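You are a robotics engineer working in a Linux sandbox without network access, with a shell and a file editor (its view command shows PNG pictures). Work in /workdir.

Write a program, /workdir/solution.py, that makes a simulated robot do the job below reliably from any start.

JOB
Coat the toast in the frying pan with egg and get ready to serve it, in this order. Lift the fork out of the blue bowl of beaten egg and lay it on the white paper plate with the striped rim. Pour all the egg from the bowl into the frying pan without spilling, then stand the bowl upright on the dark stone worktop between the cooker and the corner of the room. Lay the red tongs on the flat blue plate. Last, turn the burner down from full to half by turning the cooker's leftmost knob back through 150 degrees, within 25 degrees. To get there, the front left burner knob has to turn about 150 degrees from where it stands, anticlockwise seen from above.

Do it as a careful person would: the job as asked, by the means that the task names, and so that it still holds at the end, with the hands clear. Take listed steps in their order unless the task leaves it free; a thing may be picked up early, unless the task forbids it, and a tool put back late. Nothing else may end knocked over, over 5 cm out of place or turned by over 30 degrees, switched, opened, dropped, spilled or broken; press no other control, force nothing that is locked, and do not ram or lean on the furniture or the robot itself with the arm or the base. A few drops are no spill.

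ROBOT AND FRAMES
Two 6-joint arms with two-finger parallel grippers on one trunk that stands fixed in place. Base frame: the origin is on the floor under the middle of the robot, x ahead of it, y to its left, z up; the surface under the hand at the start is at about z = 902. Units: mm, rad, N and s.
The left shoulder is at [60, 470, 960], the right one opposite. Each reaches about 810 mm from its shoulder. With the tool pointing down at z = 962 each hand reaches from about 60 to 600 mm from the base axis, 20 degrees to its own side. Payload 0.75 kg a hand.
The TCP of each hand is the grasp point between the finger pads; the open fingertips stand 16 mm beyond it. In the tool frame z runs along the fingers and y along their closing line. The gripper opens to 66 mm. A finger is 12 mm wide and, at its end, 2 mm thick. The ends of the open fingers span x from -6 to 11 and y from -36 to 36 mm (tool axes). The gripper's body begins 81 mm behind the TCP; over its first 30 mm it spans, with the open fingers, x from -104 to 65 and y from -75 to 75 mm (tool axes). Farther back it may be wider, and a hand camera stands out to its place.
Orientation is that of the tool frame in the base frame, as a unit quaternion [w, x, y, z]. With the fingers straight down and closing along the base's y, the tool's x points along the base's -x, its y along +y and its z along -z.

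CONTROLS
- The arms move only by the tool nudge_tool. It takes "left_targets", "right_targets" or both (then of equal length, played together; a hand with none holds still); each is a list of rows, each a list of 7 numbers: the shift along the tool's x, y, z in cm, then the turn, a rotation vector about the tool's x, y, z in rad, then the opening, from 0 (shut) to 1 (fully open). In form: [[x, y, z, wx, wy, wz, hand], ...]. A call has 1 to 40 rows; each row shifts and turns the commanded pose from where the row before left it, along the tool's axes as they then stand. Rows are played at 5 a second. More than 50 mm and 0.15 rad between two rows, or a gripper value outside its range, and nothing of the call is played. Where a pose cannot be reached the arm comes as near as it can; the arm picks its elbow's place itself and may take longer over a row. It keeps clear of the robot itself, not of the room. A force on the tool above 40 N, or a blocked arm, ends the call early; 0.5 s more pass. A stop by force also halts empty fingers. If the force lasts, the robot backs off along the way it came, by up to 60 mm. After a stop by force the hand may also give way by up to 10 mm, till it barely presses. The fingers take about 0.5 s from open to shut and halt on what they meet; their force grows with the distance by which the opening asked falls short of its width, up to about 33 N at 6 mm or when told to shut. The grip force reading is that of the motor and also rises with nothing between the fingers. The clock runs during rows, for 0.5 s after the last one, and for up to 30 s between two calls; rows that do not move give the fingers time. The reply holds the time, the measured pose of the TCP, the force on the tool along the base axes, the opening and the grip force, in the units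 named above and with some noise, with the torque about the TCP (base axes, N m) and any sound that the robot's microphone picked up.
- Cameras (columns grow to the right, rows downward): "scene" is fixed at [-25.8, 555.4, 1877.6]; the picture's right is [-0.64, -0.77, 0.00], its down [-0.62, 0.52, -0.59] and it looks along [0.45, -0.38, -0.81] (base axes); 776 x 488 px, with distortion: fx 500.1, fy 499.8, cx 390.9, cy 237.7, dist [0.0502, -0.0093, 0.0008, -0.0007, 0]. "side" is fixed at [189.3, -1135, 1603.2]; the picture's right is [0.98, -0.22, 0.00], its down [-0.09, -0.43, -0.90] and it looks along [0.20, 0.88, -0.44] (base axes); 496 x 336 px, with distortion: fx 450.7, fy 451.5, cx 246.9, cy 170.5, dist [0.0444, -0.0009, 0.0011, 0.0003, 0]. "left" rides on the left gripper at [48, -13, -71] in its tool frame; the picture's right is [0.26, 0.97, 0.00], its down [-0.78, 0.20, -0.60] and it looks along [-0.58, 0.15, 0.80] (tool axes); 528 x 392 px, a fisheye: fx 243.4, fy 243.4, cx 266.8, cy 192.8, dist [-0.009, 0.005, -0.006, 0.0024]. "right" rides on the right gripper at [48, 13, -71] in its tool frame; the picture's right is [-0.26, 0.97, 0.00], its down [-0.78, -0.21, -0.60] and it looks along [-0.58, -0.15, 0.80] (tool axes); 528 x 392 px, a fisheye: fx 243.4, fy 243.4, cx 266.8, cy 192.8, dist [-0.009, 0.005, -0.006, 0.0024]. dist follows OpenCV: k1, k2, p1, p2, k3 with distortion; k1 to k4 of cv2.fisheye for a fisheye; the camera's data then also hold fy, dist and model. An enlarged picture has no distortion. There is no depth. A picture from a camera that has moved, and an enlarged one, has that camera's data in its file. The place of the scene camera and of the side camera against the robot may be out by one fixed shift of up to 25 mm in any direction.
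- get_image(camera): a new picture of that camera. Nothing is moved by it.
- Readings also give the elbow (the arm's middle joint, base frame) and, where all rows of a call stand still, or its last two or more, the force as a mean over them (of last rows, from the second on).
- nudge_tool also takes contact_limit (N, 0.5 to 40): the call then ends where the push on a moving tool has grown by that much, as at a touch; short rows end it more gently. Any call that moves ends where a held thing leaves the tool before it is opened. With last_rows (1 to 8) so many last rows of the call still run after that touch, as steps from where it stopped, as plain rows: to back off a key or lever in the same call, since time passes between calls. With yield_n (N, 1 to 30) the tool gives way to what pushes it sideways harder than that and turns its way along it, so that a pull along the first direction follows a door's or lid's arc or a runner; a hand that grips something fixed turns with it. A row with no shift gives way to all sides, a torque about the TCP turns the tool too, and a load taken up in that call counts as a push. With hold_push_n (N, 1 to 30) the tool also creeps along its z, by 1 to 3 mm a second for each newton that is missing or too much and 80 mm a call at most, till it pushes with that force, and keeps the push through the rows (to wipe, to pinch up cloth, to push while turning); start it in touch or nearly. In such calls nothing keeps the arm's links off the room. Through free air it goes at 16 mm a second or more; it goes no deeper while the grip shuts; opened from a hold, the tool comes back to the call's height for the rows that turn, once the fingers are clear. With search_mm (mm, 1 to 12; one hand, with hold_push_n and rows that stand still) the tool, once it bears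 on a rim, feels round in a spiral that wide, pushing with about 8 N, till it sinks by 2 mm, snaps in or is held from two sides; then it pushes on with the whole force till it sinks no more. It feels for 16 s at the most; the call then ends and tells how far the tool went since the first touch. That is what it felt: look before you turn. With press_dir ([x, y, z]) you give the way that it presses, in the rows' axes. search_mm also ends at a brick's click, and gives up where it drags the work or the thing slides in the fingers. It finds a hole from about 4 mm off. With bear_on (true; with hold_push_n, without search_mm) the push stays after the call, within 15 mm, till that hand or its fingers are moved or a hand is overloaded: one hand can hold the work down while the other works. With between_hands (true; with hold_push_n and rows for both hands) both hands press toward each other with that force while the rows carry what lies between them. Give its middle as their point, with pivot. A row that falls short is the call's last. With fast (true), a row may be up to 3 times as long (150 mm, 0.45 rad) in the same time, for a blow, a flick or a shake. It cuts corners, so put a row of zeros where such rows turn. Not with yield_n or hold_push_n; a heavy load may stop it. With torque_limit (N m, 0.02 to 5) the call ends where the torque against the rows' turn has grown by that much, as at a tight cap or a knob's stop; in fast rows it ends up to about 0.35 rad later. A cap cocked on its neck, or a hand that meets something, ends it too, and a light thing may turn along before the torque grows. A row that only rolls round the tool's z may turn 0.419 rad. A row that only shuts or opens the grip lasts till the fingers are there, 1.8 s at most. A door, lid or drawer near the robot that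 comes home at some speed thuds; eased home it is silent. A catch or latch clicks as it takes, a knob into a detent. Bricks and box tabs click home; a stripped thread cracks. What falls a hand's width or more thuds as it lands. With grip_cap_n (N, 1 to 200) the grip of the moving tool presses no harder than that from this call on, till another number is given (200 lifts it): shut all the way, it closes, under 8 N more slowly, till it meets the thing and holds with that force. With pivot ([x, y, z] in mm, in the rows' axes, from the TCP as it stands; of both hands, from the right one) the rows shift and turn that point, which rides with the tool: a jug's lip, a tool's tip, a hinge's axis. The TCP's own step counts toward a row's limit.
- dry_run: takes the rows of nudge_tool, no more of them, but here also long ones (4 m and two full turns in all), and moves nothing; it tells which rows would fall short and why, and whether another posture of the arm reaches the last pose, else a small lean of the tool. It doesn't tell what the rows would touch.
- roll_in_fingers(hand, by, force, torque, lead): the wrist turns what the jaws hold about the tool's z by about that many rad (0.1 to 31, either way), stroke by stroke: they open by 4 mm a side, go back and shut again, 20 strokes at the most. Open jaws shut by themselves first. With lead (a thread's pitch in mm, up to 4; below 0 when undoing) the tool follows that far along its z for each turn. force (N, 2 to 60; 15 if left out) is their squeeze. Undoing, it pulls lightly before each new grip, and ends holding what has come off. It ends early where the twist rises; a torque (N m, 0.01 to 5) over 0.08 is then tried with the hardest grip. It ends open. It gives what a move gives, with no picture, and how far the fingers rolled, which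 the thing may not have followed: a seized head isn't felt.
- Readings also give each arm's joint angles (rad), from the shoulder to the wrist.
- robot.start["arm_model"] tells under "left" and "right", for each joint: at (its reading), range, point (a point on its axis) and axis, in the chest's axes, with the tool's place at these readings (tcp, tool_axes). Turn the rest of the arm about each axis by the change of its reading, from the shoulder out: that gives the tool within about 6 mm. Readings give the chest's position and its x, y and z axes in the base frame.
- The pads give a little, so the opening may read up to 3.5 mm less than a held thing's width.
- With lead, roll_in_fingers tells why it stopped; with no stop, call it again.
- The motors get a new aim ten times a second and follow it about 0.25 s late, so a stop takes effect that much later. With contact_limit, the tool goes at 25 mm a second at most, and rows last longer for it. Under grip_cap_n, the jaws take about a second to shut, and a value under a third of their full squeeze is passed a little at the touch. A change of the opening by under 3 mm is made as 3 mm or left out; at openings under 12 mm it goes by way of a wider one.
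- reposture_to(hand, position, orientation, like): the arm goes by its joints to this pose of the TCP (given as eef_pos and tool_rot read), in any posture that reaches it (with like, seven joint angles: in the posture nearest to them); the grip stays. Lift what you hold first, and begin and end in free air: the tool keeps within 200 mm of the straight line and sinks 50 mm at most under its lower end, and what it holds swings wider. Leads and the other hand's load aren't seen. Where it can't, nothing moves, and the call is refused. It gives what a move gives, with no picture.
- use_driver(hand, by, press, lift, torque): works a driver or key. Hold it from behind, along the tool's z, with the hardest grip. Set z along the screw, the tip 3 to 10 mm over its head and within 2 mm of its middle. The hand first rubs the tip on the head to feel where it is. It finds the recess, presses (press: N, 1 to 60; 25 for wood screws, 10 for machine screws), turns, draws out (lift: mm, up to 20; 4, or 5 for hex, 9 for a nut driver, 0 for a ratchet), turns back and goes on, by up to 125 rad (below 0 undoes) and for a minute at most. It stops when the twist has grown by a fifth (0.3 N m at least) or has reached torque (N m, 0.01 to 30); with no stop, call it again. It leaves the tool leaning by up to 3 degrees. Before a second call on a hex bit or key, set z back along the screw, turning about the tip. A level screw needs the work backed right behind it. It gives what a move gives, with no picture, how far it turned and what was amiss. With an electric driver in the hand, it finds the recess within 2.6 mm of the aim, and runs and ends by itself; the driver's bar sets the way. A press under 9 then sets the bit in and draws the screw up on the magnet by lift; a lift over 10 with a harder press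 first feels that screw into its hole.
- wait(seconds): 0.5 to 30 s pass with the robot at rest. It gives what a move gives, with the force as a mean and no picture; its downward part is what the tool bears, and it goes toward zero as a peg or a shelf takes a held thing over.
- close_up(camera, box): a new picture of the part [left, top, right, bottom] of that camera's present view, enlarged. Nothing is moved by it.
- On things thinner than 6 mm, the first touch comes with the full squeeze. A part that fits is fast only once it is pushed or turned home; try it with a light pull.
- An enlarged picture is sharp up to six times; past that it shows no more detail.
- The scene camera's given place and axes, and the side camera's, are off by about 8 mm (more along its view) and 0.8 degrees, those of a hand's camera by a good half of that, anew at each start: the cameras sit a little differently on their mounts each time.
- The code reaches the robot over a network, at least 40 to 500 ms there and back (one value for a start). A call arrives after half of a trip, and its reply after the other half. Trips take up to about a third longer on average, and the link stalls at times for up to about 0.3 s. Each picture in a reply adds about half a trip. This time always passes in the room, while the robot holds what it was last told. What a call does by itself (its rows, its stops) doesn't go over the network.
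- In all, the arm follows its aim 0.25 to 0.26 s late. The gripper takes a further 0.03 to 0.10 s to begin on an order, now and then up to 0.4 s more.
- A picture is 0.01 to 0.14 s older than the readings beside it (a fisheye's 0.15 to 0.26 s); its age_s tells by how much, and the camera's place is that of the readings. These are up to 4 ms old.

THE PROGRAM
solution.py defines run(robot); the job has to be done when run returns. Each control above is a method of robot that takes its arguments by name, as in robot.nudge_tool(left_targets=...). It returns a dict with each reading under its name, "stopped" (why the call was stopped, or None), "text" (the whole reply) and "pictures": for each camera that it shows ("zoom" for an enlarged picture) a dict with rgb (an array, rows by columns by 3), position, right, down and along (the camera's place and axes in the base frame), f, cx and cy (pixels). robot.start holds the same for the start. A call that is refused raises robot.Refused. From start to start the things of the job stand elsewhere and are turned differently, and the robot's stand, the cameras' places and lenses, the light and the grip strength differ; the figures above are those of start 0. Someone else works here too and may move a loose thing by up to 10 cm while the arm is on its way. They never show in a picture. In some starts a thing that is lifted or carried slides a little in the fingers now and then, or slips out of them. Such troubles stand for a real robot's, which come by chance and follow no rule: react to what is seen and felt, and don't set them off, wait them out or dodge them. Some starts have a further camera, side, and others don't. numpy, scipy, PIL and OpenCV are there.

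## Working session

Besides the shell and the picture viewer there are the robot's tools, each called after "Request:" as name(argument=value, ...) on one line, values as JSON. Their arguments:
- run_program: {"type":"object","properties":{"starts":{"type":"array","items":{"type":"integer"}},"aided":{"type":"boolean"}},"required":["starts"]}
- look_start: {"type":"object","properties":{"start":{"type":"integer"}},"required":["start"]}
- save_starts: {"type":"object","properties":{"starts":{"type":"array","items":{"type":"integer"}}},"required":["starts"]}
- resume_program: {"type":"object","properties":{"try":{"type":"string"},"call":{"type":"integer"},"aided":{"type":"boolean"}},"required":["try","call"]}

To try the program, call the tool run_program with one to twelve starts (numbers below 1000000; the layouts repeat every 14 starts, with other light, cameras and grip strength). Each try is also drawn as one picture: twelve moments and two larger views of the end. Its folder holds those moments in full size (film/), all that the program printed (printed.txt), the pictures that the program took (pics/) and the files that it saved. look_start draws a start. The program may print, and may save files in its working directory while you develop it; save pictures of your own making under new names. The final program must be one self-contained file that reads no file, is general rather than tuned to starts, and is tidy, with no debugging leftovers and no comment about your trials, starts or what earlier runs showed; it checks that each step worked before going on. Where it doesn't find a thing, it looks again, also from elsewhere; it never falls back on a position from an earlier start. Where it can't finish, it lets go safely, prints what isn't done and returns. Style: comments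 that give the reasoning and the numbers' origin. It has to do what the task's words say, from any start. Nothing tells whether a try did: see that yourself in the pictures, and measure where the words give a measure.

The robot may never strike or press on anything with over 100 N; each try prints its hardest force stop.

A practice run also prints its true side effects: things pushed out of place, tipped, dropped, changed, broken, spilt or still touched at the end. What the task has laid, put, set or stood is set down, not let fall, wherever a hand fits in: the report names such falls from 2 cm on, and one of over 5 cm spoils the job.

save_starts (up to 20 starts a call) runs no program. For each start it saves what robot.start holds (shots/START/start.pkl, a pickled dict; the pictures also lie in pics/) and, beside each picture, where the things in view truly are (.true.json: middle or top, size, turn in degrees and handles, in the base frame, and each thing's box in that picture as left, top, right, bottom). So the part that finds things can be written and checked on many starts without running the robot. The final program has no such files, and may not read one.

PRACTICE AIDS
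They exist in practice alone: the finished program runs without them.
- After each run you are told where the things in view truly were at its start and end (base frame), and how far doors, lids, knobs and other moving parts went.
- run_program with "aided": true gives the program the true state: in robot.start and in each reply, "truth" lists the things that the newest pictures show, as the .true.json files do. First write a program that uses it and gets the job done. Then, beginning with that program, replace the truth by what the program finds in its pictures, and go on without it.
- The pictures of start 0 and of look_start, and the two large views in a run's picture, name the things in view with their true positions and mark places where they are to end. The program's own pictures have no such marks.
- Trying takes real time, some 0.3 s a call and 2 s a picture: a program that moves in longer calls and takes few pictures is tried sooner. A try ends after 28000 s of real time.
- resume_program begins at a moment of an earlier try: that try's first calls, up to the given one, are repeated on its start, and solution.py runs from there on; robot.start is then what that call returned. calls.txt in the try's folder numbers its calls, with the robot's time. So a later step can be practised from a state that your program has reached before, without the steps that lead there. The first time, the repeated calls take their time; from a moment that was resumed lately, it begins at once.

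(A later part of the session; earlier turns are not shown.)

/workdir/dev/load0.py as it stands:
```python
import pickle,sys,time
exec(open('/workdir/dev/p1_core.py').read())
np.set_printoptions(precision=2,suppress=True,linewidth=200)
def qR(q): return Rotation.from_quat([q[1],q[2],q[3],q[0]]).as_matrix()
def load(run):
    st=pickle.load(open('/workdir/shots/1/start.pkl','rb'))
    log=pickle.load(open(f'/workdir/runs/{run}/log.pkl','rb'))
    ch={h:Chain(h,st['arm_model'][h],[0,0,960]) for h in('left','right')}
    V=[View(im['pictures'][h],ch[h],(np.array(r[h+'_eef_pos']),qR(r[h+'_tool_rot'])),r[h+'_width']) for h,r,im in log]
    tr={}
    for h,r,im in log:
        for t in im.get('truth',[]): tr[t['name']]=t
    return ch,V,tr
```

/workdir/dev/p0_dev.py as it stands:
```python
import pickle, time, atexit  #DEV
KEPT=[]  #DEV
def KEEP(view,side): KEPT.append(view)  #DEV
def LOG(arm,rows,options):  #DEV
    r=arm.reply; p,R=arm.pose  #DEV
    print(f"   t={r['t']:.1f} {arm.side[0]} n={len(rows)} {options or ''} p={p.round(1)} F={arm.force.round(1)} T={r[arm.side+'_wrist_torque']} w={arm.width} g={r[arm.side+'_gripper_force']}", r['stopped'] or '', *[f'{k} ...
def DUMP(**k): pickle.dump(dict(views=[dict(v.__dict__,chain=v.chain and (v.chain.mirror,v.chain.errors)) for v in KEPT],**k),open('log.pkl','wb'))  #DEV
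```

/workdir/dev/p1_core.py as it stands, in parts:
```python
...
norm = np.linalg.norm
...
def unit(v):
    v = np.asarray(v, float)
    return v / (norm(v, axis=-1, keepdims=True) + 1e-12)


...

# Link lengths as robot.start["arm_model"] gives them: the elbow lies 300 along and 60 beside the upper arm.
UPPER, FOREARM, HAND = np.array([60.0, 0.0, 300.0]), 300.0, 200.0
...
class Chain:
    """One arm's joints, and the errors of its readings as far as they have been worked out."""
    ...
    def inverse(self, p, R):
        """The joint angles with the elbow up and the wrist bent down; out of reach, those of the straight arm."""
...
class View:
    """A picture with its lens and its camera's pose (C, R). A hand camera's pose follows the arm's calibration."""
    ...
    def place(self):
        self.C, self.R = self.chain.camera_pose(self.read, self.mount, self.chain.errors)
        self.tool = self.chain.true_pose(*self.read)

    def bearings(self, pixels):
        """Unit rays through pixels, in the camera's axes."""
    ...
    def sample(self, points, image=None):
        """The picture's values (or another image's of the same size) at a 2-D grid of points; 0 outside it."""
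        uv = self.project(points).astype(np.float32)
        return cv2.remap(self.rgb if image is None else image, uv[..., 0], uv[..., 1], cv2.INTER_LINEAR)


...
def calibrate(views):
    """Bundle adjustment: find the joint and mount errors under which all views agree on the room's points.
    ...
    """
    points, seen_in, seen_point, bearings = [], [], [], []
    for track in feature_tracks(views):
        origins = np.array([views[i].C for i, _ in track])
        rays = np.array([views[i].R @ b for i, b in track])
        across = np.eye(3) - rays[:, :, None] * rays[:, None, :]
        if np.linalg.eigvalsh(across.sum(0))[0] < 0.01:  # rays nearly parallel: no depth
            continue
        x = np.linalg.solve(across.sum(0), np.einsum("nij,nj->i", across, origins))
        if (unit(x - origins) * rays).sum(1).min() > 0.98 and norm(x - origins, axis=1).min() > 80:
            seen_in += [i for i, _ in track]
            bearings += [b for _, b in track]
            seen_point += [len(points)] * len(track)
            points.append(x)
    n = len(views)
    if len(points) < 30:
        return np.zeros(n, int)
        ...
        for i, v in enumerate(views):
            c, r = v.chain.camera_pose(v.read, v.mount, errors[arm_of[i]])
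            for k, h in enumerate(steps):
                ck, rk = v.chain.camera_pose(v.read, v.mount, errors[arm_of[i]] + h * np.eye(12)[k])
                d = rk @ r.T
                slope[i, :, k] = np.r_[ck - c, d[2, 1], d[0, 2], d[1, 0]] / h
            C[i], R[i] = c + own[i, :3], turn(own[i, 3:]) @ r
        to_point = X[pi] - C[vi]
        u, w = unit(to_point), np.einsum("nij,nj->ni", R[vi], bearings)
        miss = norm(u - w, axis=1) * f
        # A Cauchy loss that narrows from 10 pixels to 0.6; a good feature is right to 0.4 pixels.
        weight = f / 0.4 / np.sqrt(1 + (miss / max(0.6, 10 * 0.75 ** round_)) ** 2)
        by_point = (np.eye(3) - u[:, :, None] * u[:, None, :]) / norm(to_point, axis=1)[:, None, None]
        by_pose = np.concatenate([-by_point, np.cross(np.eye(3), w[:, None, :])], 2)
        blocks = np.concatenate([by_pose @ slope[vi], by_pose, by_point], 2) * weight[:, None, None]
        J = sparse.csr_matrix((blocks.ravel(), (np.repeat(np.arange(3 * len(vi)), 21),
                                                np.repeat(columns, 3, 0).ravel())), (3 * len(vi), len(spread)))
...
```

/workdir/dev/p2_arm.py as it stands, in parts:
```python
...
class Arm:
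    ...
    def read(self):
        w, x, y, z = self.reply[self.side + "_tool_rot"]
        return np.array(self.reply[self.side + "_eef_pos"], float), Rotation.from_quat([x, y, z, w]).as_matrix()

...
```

View /tmp/m.png

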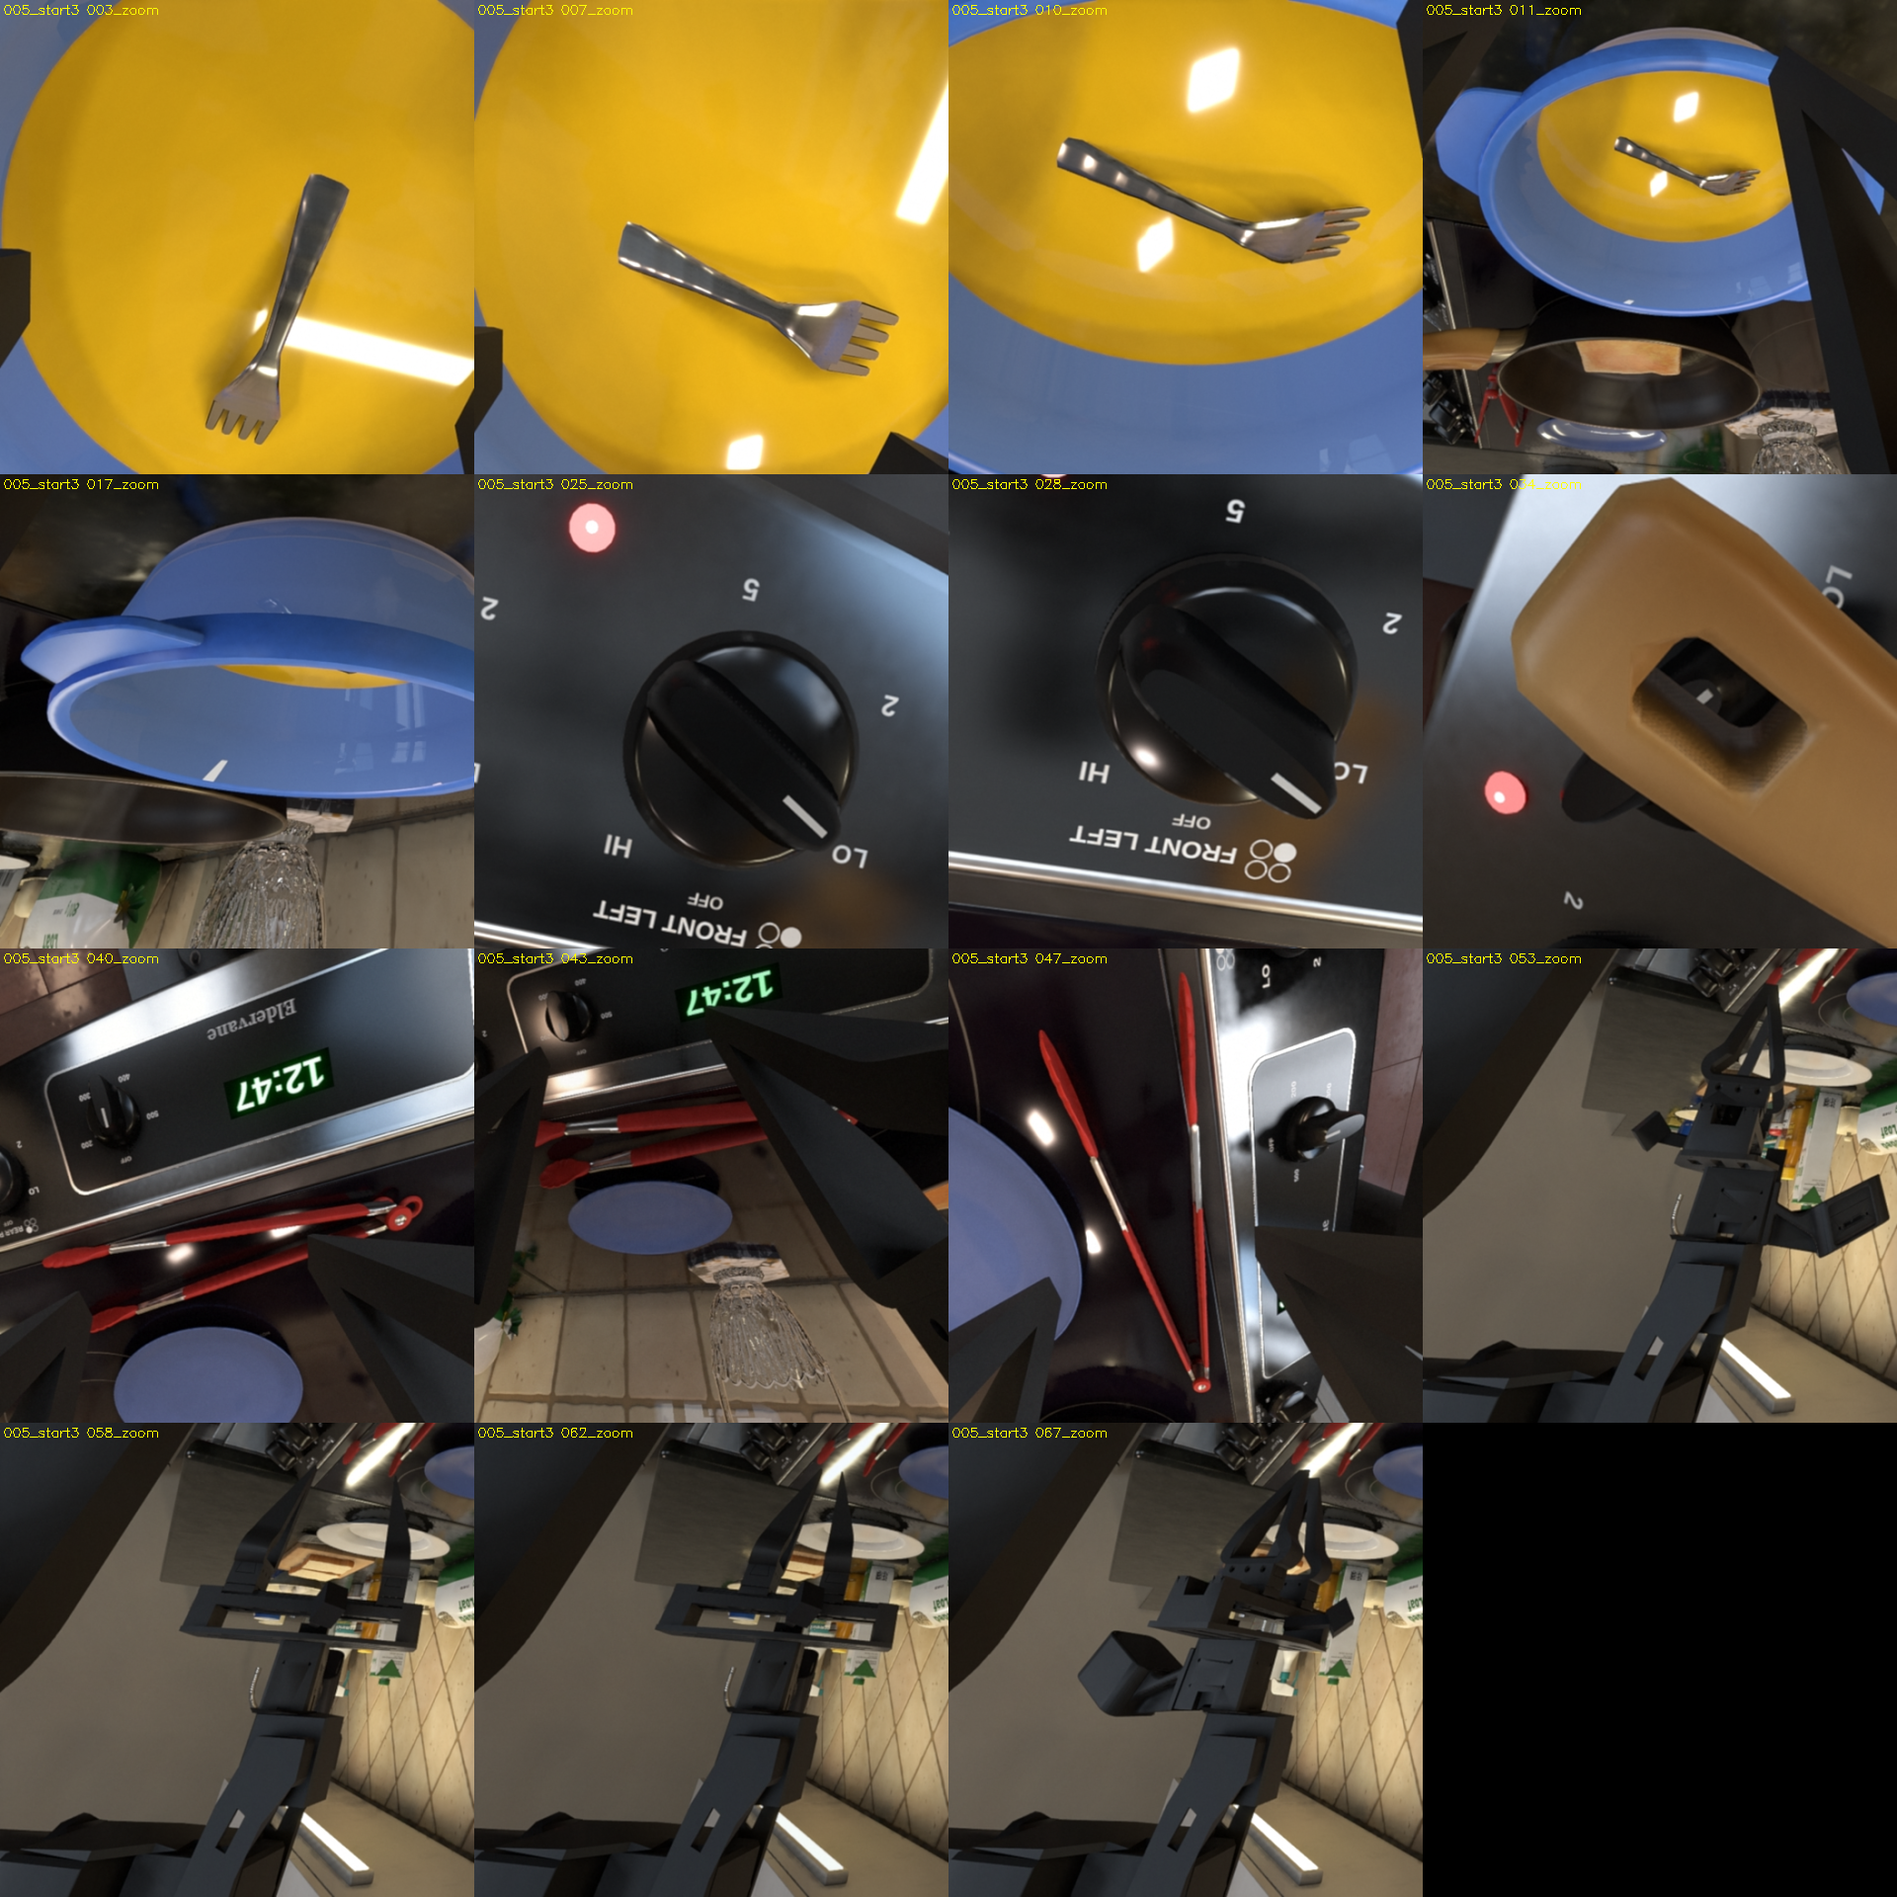

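```bash
cd /workdir; cat > dev/load.py <<'E'
import pickle,sys,time,glob,os
exec(open('/workdir/dev/p1_core.py').read())
exec(open('/workdir/dev/p0_dev.py').read())
for f in sorted(glob.glob('/workdir/dev/p[2-8]*.py')): exec(open(f).read())
np.set_printoptions(precision=1,suppress=True,linewidth=200)
_st=pickle.load(open('/workdir/shots/1/start.pkl','rb'))
def load(run):
    d=pickle.load(open(f'/workdir/runs/{run}/log.pkl','rb')); V=[]
    ch={h:Chain(h,_st['arm_model'][h],[0,0,960]) for h in('left','right')}
    for x in d['views']:
        v=View.__new__(View); v.__dict__.update(x)
        if x['chain']:
            v.chain=ch['left' if x['chain'][0]<0 else 'right']; v.chain.errors=x['chain'][1]
        V.append(v)
    d['ch']=ch
    return V,d
def ortho(v,o,a,b,ra,rb,s=4,grid=10,gamma=1.0):
    A=np.arange(ra[0],ra[1],1/s);B=np.arange(rb[0],rb[1],1/s)
    P=np.array(o,float)+A[None,:,None]*np.array(a,float)+B[:,None,None]*np.array(b,float)
    im=(255*(v.sample(P)/255.)**gamma).astype(np.uint8)[...,::-1].copy(); ov=im.copy()
    for k in range(int(np.ceil(ra[0]/grid))*grid,int(ra[1]),grid):
        x=int((k-ra[0])*s); cv2.line(ov,(x,0),(x,len(B)),(0,255,0) if k else (0,0,255),1); cv2.putText(im,str(k),(x+1,10),0,0.33,(255,255,0),1); cv2.putText(ov,str(k),(x+1,10),0,0.33,(255,255,0),1)
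    for k in range(int(np.ceil(rb[0]/grid))*grid,int(rb[1]),grid):
        y=int((k-rb[0])*s); cv2.line(ov,(0,y),(len(A),y),(0,255,0) if k else (0,0,255),1); cv2.putText(im,str(k),(0,y-1),0,0.33,(255,255,0),1); cv2.putText(ov,str(k),(0,y-1),0,0.33,(255,255,0),1)
    return cv2.addWeighted(im,0.7,ov,0.3,0)
def tile(ims,cols,out='/tmp/m.png'):
    h=max(i.shape[0] for i in ims);w=max(i.shape[1] for i in ims)
    ims=[np.pad(i,((0,h-i.shape[0]),(0,w-i.shape[1]),(0,0))) for i in ims]; ims+=[ims[0]*0]*(-len(ims)%cols)
    cv2.imwrite(out,np.vstack([np.hstack(ims[k:k+cols]) for k in range(0,len(ims),cols)]))
def tri(obs):
    O=np.array([v.C for v,_ in obs]);D=np.array([(v.bearings(u)@v.R.T)[0] for v,u in obs]);M=np.eye(3)-D[:,:,None]*D[:,None,:]
    x=np.linalg.solve(M.sum(0),np.einsum('nij,nj->i',M,O)); return x,norm(np.einsum('nij,nj->ni',M,x-O),axis=1)
E
cat > /tmp/a.py <<'E'
exec(open('/workdir/dev/load.py').read())
V,d=load('005_start3')
for i,v in enumerate(V): print(i,v.model,v.rgb.shape,v.f,v.C,v.R[:,2],v.centre)
ims=[]
for v in V[-7::2]:
    p,R=v.other; c=R.T@(v.C-p); print(c)
    a=R[:,0] if abs(c[1])>abs(c[0]) else R[:,1]
    ims.append(ortho(v,p,a,R[:,2],(-120,100),(-190,30),s=3.6,gamma=0.5))
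tile(ims,2)
E
python3 /tmp/a.py
```

```text
0 fisheye (392, 528, 3) [243.4 243.4] [ 498.7  259.8 1107.4] [ 0.6  0.2 -0.8] [266.8 192.8]
1 None (528, 528, 3) [666.5 666.5] [ 498.7  259.8 1107.4] [ 0.6  0.2 -0.8] [314.2 527.8]
2 fisheye (392, 528, 3) [243.4 243.4] [ 553.4  309.  1102. ] [ 0.2 -0.6 -0.8] [266.8 192.8]
3 None (528, 528, 3) [571.5 571.5] [ 553.4  309.  1102. ] [ 0.2 -0.6 -0.8] [271.9 578.9]
4 fisheye (392, 528, 3) [243.4 243.4] [ 519.9  421.2 1084.1] [ 0.1 -0.6 -0.8] [266.8 192.8]
5 None (528, 528, 3) [874.5 874.5] [ 519.5  421.6 1082.8] [ 0.1 -0.6 -0.8] [246.6  96.7]
6 None (528, 528, 3) [405.3 405.3] [ 519.2  421.6 1082.3] [ 0.1 -0.6 -0.8] [267.4 119.9]
7 fisheye (392, 528, 3) [243.4 243.4] [ 429.   483.6 1085.8] [ 0.4 -0.4 -0.8] [266.8 192.8]
8 fisheye (392, 528, 3) [243.4 243.4] [ 424.7  483.6 1028. ] [ 0.4 -0.4 -0.8] [266.8 192.8]
9 None (528, 528, 3) [519.7 519.7] [ 424.7  483.6 1028. ] [ 0.4 -0.4 -0.8] [ 467.9 -147.1]
10 fisheye (392, 528, 3) [243.4 243.4] [ 387.2  417.3 1135.8] [ 0.6 -0.2 -0.8] [266.8 192.8]
11 fisheye (392, 528, 3) [243.4 243.4] [ 260.   148.6 1166.6] [ 0.6  0.1 -0.8] [266.8 192.8]
12 fisheye (392, 528, 3) [243.4 243.4] [ 224.3   26.6 1124.4] [ 0.6  0.1 -0.7] [266.8 192.8]
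13 None (528, 528, 3) [1310.5 1310.5] [ 224.3   26.6 1124.4] [ 0.6  0.1 -0.7] [280.2 559.8]
14 fisheye (392, 528, 3) [243.4 243.4] [ 191.4   22.6 1036.6] [ 0.7  0.2 -0.7] [266.8 192.8]
15 None (528, 528, 3) [1217.2 1217.2] [ 191.4   22.6 1036.6] [ 0.7  0.2 -0.7] [340.6 143.2]
16 fisheye (392, 528, 3) [243.4 243.4] [ 188.3   49.4 1134.1] [ 0.7  0.2 -0.7] [266.8 192.8]
17 fisheye (392, 528, 3) [243.4 243.4] [ 322.4  191.2 1151.6] [ 0.1 -0.6 -0.8] [266.8 192.8]
18 None (528, 528, 3) [1681. 1681.] [ 322.4  191.2 1151.6] [ 0.1 -0.6 -0.8] [320.3 481. ]
19 fisheye (392, 528, 3) [243.4 243.4] [ 261.7  245.2 1161.6] [ 0.6  0.2 -0.8] [266.8 192.8]
20 fisheye (392, 528, 3) [243.4 243.4] [ 350.8 -276.6 1168.7] [ 0.6 -0.2 -0.8] [266.8 192.8]
21 None (528, 528, 3) [356.2 356.2] [ 350.8 -276.6 1168.7] [ 0.6 -0.2 -0.8] [204.2 421.2]
22 fisheye (392, 528, 3) [243.4 243.4] [ 295.1 -275.1 1062.6] [ 0.6 -0.2 -0.8] [266.8 192.8]
23 None (528, 528, 3) [256.4 256.4] [ 295.  -275.1 1062.6] [ 0.6 -0.2 -0.8] [157.4 137.4]
24 fisheye (392, 528, 3) [243.4 243.4] [ 453.7 -374.9 1121. ] [ 0.2  0.6 -0.8] [266.8 192.8]
25 None (528, 528, 3) [319.9 319.9] [ 453.8 -374.9 1121.1] [ 0.2  0.6 -0.8] [216.6 400.8]
26 fisheye (392, 528, 3) [243.4 243.4] [ 305.4  178.7 1158.5] [ 0.4 -0.6 -0.7] [266.8 192.8]
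27 None (528, 528, 3) [453.1 453.1] [ 305.4  178.7 1158.5] [ 0.4 -0.6 -0.7] [ 567.8 -133.9]
28 fisheye (392, 528, 3) [243.4 243.4] [ 305.6  178.3 1158.6] [ 0.4 -0.6 -0.7] [266.8 192.8]
29 None (528, 528, 3) [453.1 453.1] [ 305.6  178.3 1158.6] [ 0.4 -0.6 -0.7] [ 567.8 -133.9]
30 fisheye (392, 528, 3) [243.4 243.4] [ 305.3  178.2 1158.5] [ 0.4 -0.6 -0.7] [266.8 192.8]
31 None (528, 528, 3) [453.1 453.1] [ 305.3  178.1 1158.5] [ 0.4 -0.6 -0.7] [ 567.8 -133.9]
32 fisheye (392, 528, 3) [243.4 243.4] [ 305.4  177.9 1158.5] [ 0.4 -0.6 -0.7] [266.8 192.8]
33 None (528, 528, 3) [453.1 453.1] [ 305.4  177.9 1158.5] [ 0.4 -0.6 -0.7] [ 567.8 -133.9]
[ -42.2  387.7 -122.8]
[ 386.8   45.  -122.1]
[ 387.1   40.4 -121.7]
[ 213.3 -326.6 -122. ]
```

View /tmp/m.png

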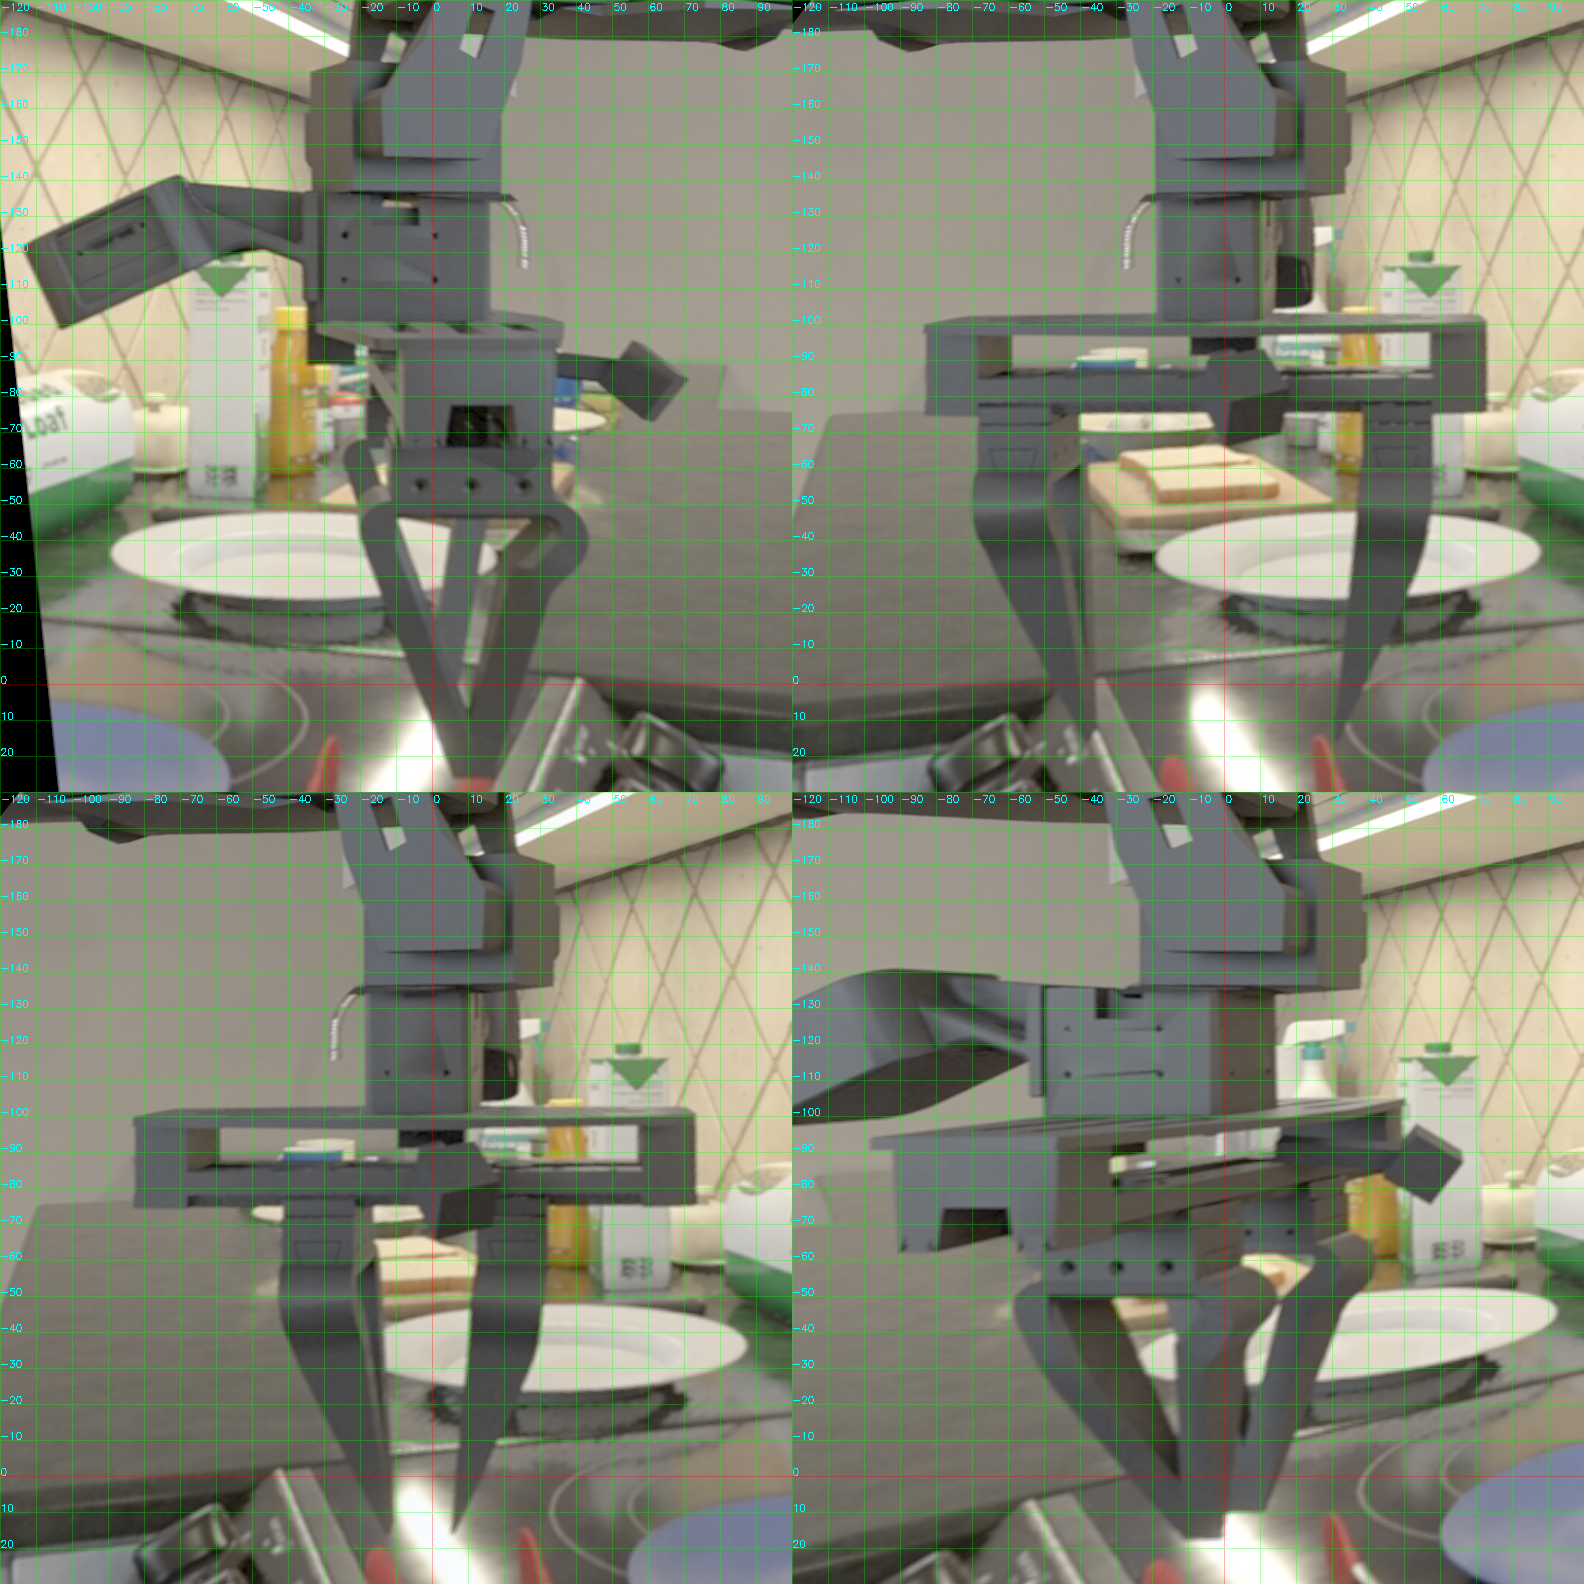

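```bash
cd /workdir; cat > /tmp/a.py <<'E'
exec(open('/workdir/dev/load.py').read())
V,d=load('005_start3')
n=unit([-0.42,0,0.91]);ax=np.array([n[2],0,-n[0]]);ay=np.array([0,1.,0]);piv=np.array([355,52,891.])
ims=[]
for h in (0,12,26):
  for i in (13,15):
    ims.append(ortho(V[i],piv+h*n,ay,ax,(-45,45),(-45,45),s=6,gamma=0.45))
ims=[ims[0],ims[2],ims[4],ims[1],ims[3],ims[5]]
for i in (1,3,5): ims.append(ortho(V[i],[564,267,936],[0,1,0],[1,0,0],(-68,67),(-68,67),s=4))
tile(ims,3)
E
python3 /tmp/a.py
```

```text
(no output)
```

View /tmp/m.png

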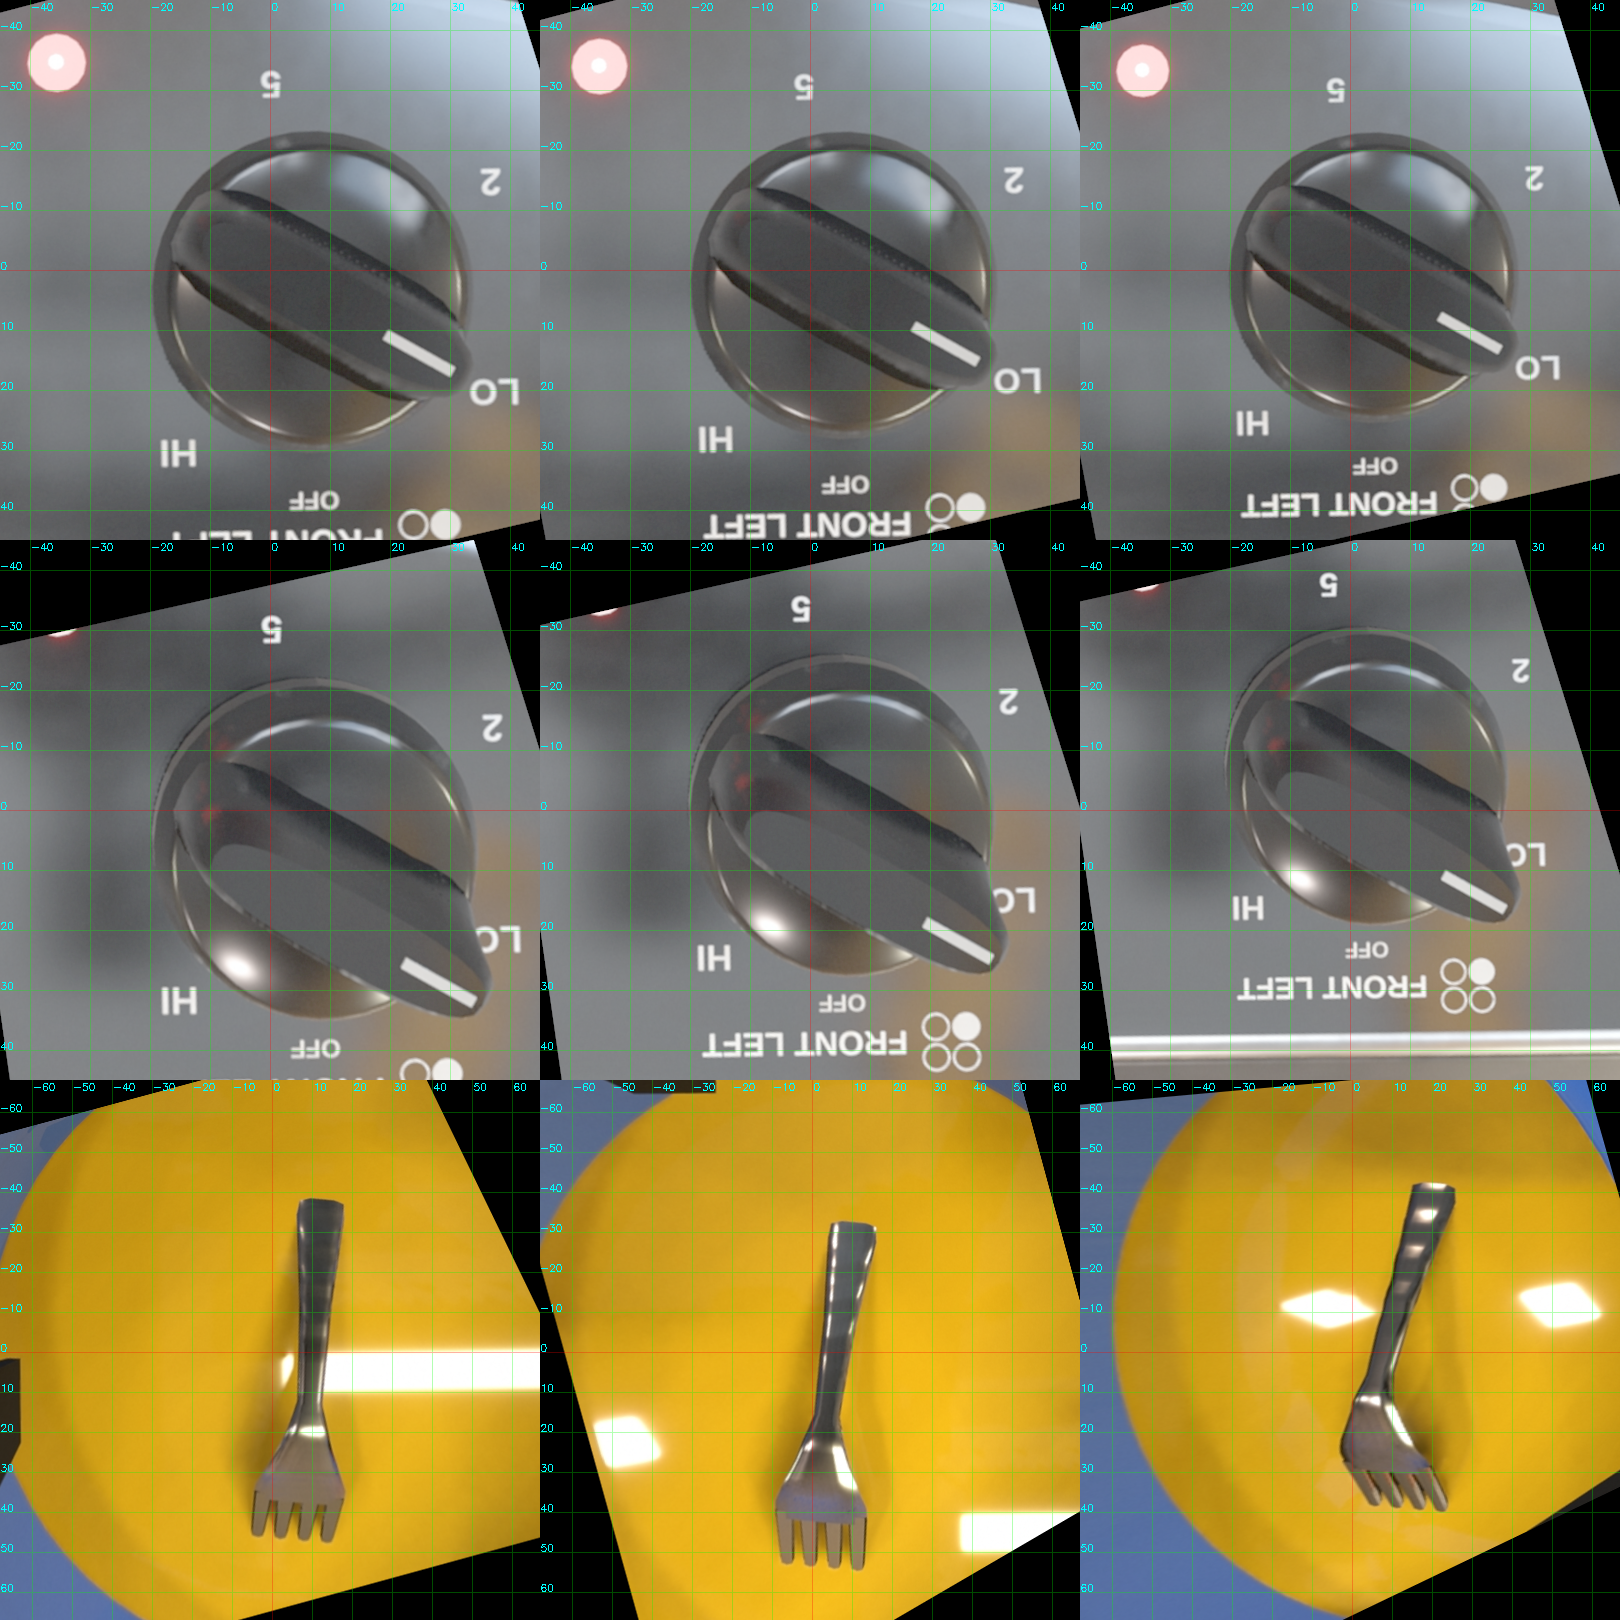

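```bash
cd /workdir; cat > /tmp/a.py <<'E'
exec(open('/workdir/dev/load.py').read())
V,d=load('005_start3')
np.set_printoptions(precision=2)
for h,c in d['ch'].items(): print('  ',h,np.degrees(c.errors[:6]),c.errors[6:9],np.degrees(c.errors[9:]))
ims=[]
for i in (0,1,2,3): ims.append(ortho(V[i],[564,267,936],[0,1,0],[1,0,0],(-68,67),(-68,67),s=3))
print(calibrate([v for v in V[:27] if v.model]))
for h,c in d['ch'].items(): print('  ',h,np.degrees(c.errors[:6]),c.errors[6:9],np.degrees(c.errors[9:]))
for v in V: v.place()
for i in (0,1,2,3): ims.append(ortho(V[i],[564,267,936],[0,1,0],[1,0,0],(-68,67),(-68,67),s=3))
tile(ims,4)
E
python3 /tmp/a.py
```

```text
   left [-0.52 -0.19 -1.2  -1.33  1.96  2.44] [-8.13  6.68  6.22] [ 0.1   0.   -0.06]
   right [ 0.55 -0.56 -0.66  1.08 -3.74 -4.14] [-0.97 -3.13  1.63] [-0.09  0.02 -0.06]
[27  2  2 12 13 24 83 69 42 75 23 65  7  0  0 20]
   left [-0.05  0.29 -0.74 -1.22  1.36  2.37] [-7.42  6.44  6.72] [ 0.12  0.09 -0.07]
   right [  0.61  -2.67  -2.41  39.49 -23.06  -2.33] [ 6.48 16.51  0.78] [-0.59 -0.08 -0.12]
```

View /tmp/m.png

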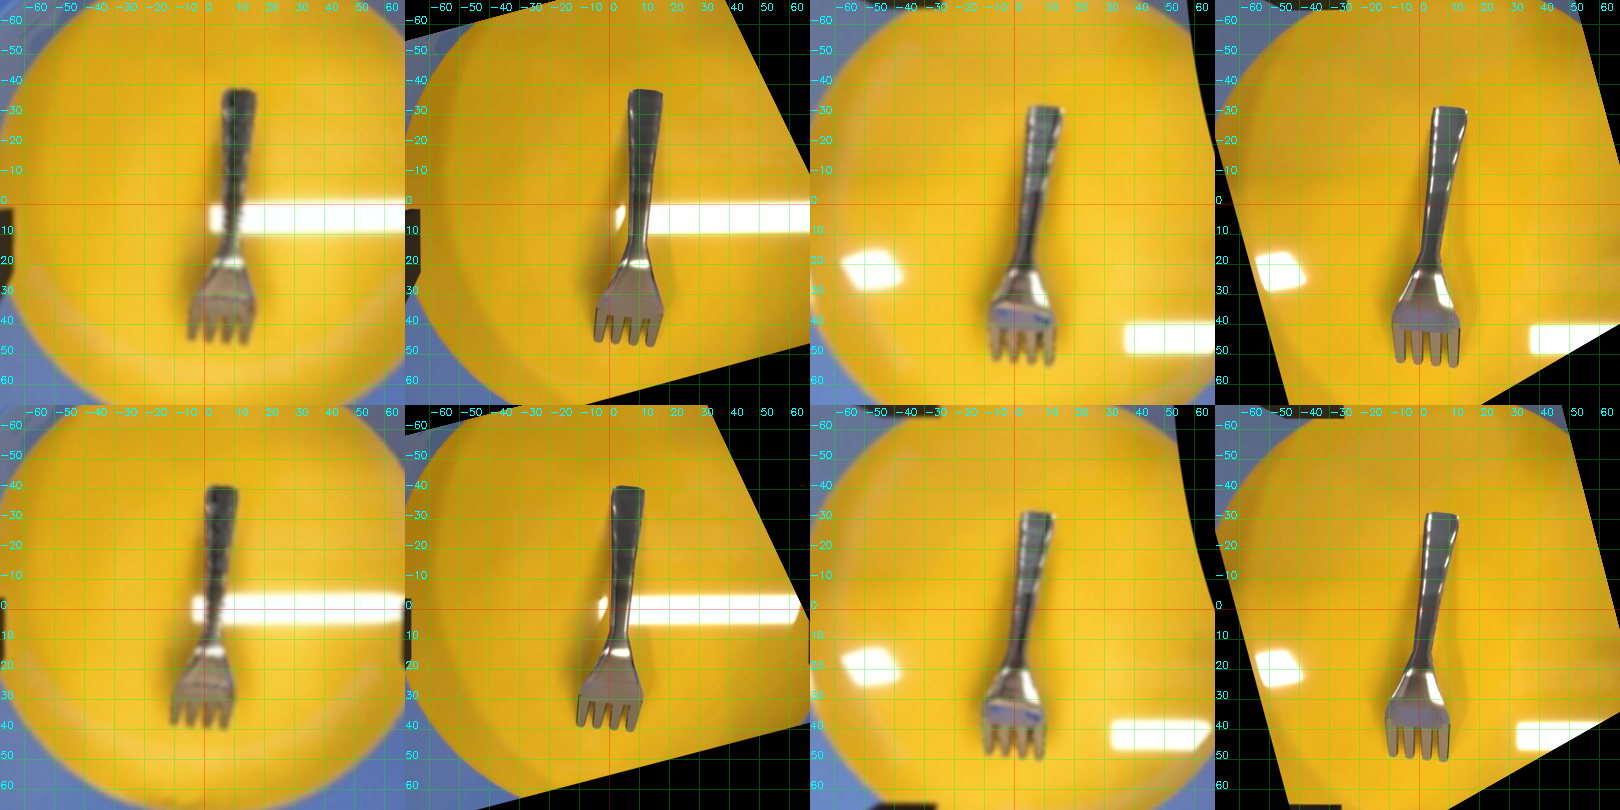

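```bash
cd /workdir; cat > /tmp/a.py <<'E'
exec(open('/workdir/dev/load.py').read())
V5,d=load('005_start3')
exec(open('/workdir/dev/load0.py').read())
ch,V,tr=load('004_start3')
c=pickle.load(open('/workdir/runs/004_start3/cal.pkl','rb'))
for h in c: ch[h].errors=c[h]
for v in V: v.place()
ims=[]
for v in [V[i] for i in (1,3,5,6,7,8,9,11)]+[V5[i] for i in (0,2,4,7)]:
    ims.append(ortho(v,[564,267,936],[0,1,0],[1,0,0],(-68,67),(-68,67),s=3)); print(v.C,v.read[0],np.degrees(ch['left'].inverse(*v.read)))
tile(ims,4)
E
python3 /tmp/a.py; head -12 runs/005_start3/printed.txt
```

```text
[ 418.1   267.8  1169.93] [ 458.5  267.2 1100.5] [ 26.86  19.91  54.85   0.27 105.49  27.04]
[ 444.32  340.16 1158.47] [ 484.8  339.9 1088. ] [ 16.85  19.33  58.21   0.41 103.77  17.06]
[ 473.98  268.74 1078.62] [ 514.5  267.  1009.2] [23.92 29.04 57.9   0.36 93.03 24.06]
[ 474.61  268.18 1129.46] [ 515.6  266.6 1060.1] [ 23.93  31.58  43.75   0.32 104.53  24.01]
[ 489.78  244.44 1127.2 ] [ 516.1  266.3 1058.6] [ 23.91  32.11  43.14   0.41 105.    63.78]
[ 478.8   295.05 1129.23] [ 515.2  266.2 1059.1] [ 23.88  31.95  43.32   0.62 105.03 -15.95]
[ 506.44  315.56 1128.43] [ 516.   266.2 1058.4] [ 23.93  32.1   43.2    0.4  104.97 -65.81]
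[ 494.71  353.14 1065.99] [ 561.9  328.9 1026. ] [14.43 13.57 83.26  4.06 54.94 -6.91]
[ 498.68  259.76 1107.44] [ 541.1  254.3 1038.7] [ 23.59  38.14  36.46   1.51 103.81  20.88]
[ 553.4   308.99 1102.02] [ 561.9  257.2 1033.2] [ 22.32  48.93  17.25   1.93 112.35 -70.08]
[ 519.94  421.23 1084.05] [ 528.9  370.3 1016.1] [ 11.11  24.24  64.42   2.15  90.9  -82.01]
[ 429.03  483.57 1085.81] [ 458.2  441.9 1017.1] [  2.98   7.74  88.42   2.13  83.55 -60.34]
13.806675958191022
   t=3.6 l n=15  p=[ 538.7  265.4 1041.3] F=[-26.6  11.2 -12.7] T=[-0.09, -0.38, 0.08] w=66.0 g=0.2 
-6.642096993797622
   t=7.7 l n=17  p=[ 559.2  268.3 1036. ] F=[-13.4   4.8  -4.3] T=[-0.13, -0.39, 0.08] w=66.0 g=0.1 
64.81266482091894
   t=9.9 l n=7  p=[ 524.3  380.3 1018.4] F=[22.8 -5.2  6.2] T=[0.22, 0.45, 0.04] w=66.0 g=0.0 
130.9611080760875
   t=12.4 l n=8  p=[ 452.3  450.4 1019.2] F=[17.9 -1.4  4.8] T=[0.03, 0.45, -0.08] w=66.0 g=0.0 
166.97413332869615
   t=14.2 l n=6  p=[450.1 450.5 962.2] F=[ 3.  -0.1  6.7] T=[0.09, 0.44, -0.04] w=66.0 g=0.1 
117.97844465413374
   t=16.6 l n=8  p=[ 423.   401.6 1068.4] F=[-0.9  0.9 -9.2] T=[0.06, -0.48, -0.02] w=66.0 g=0.1 
```

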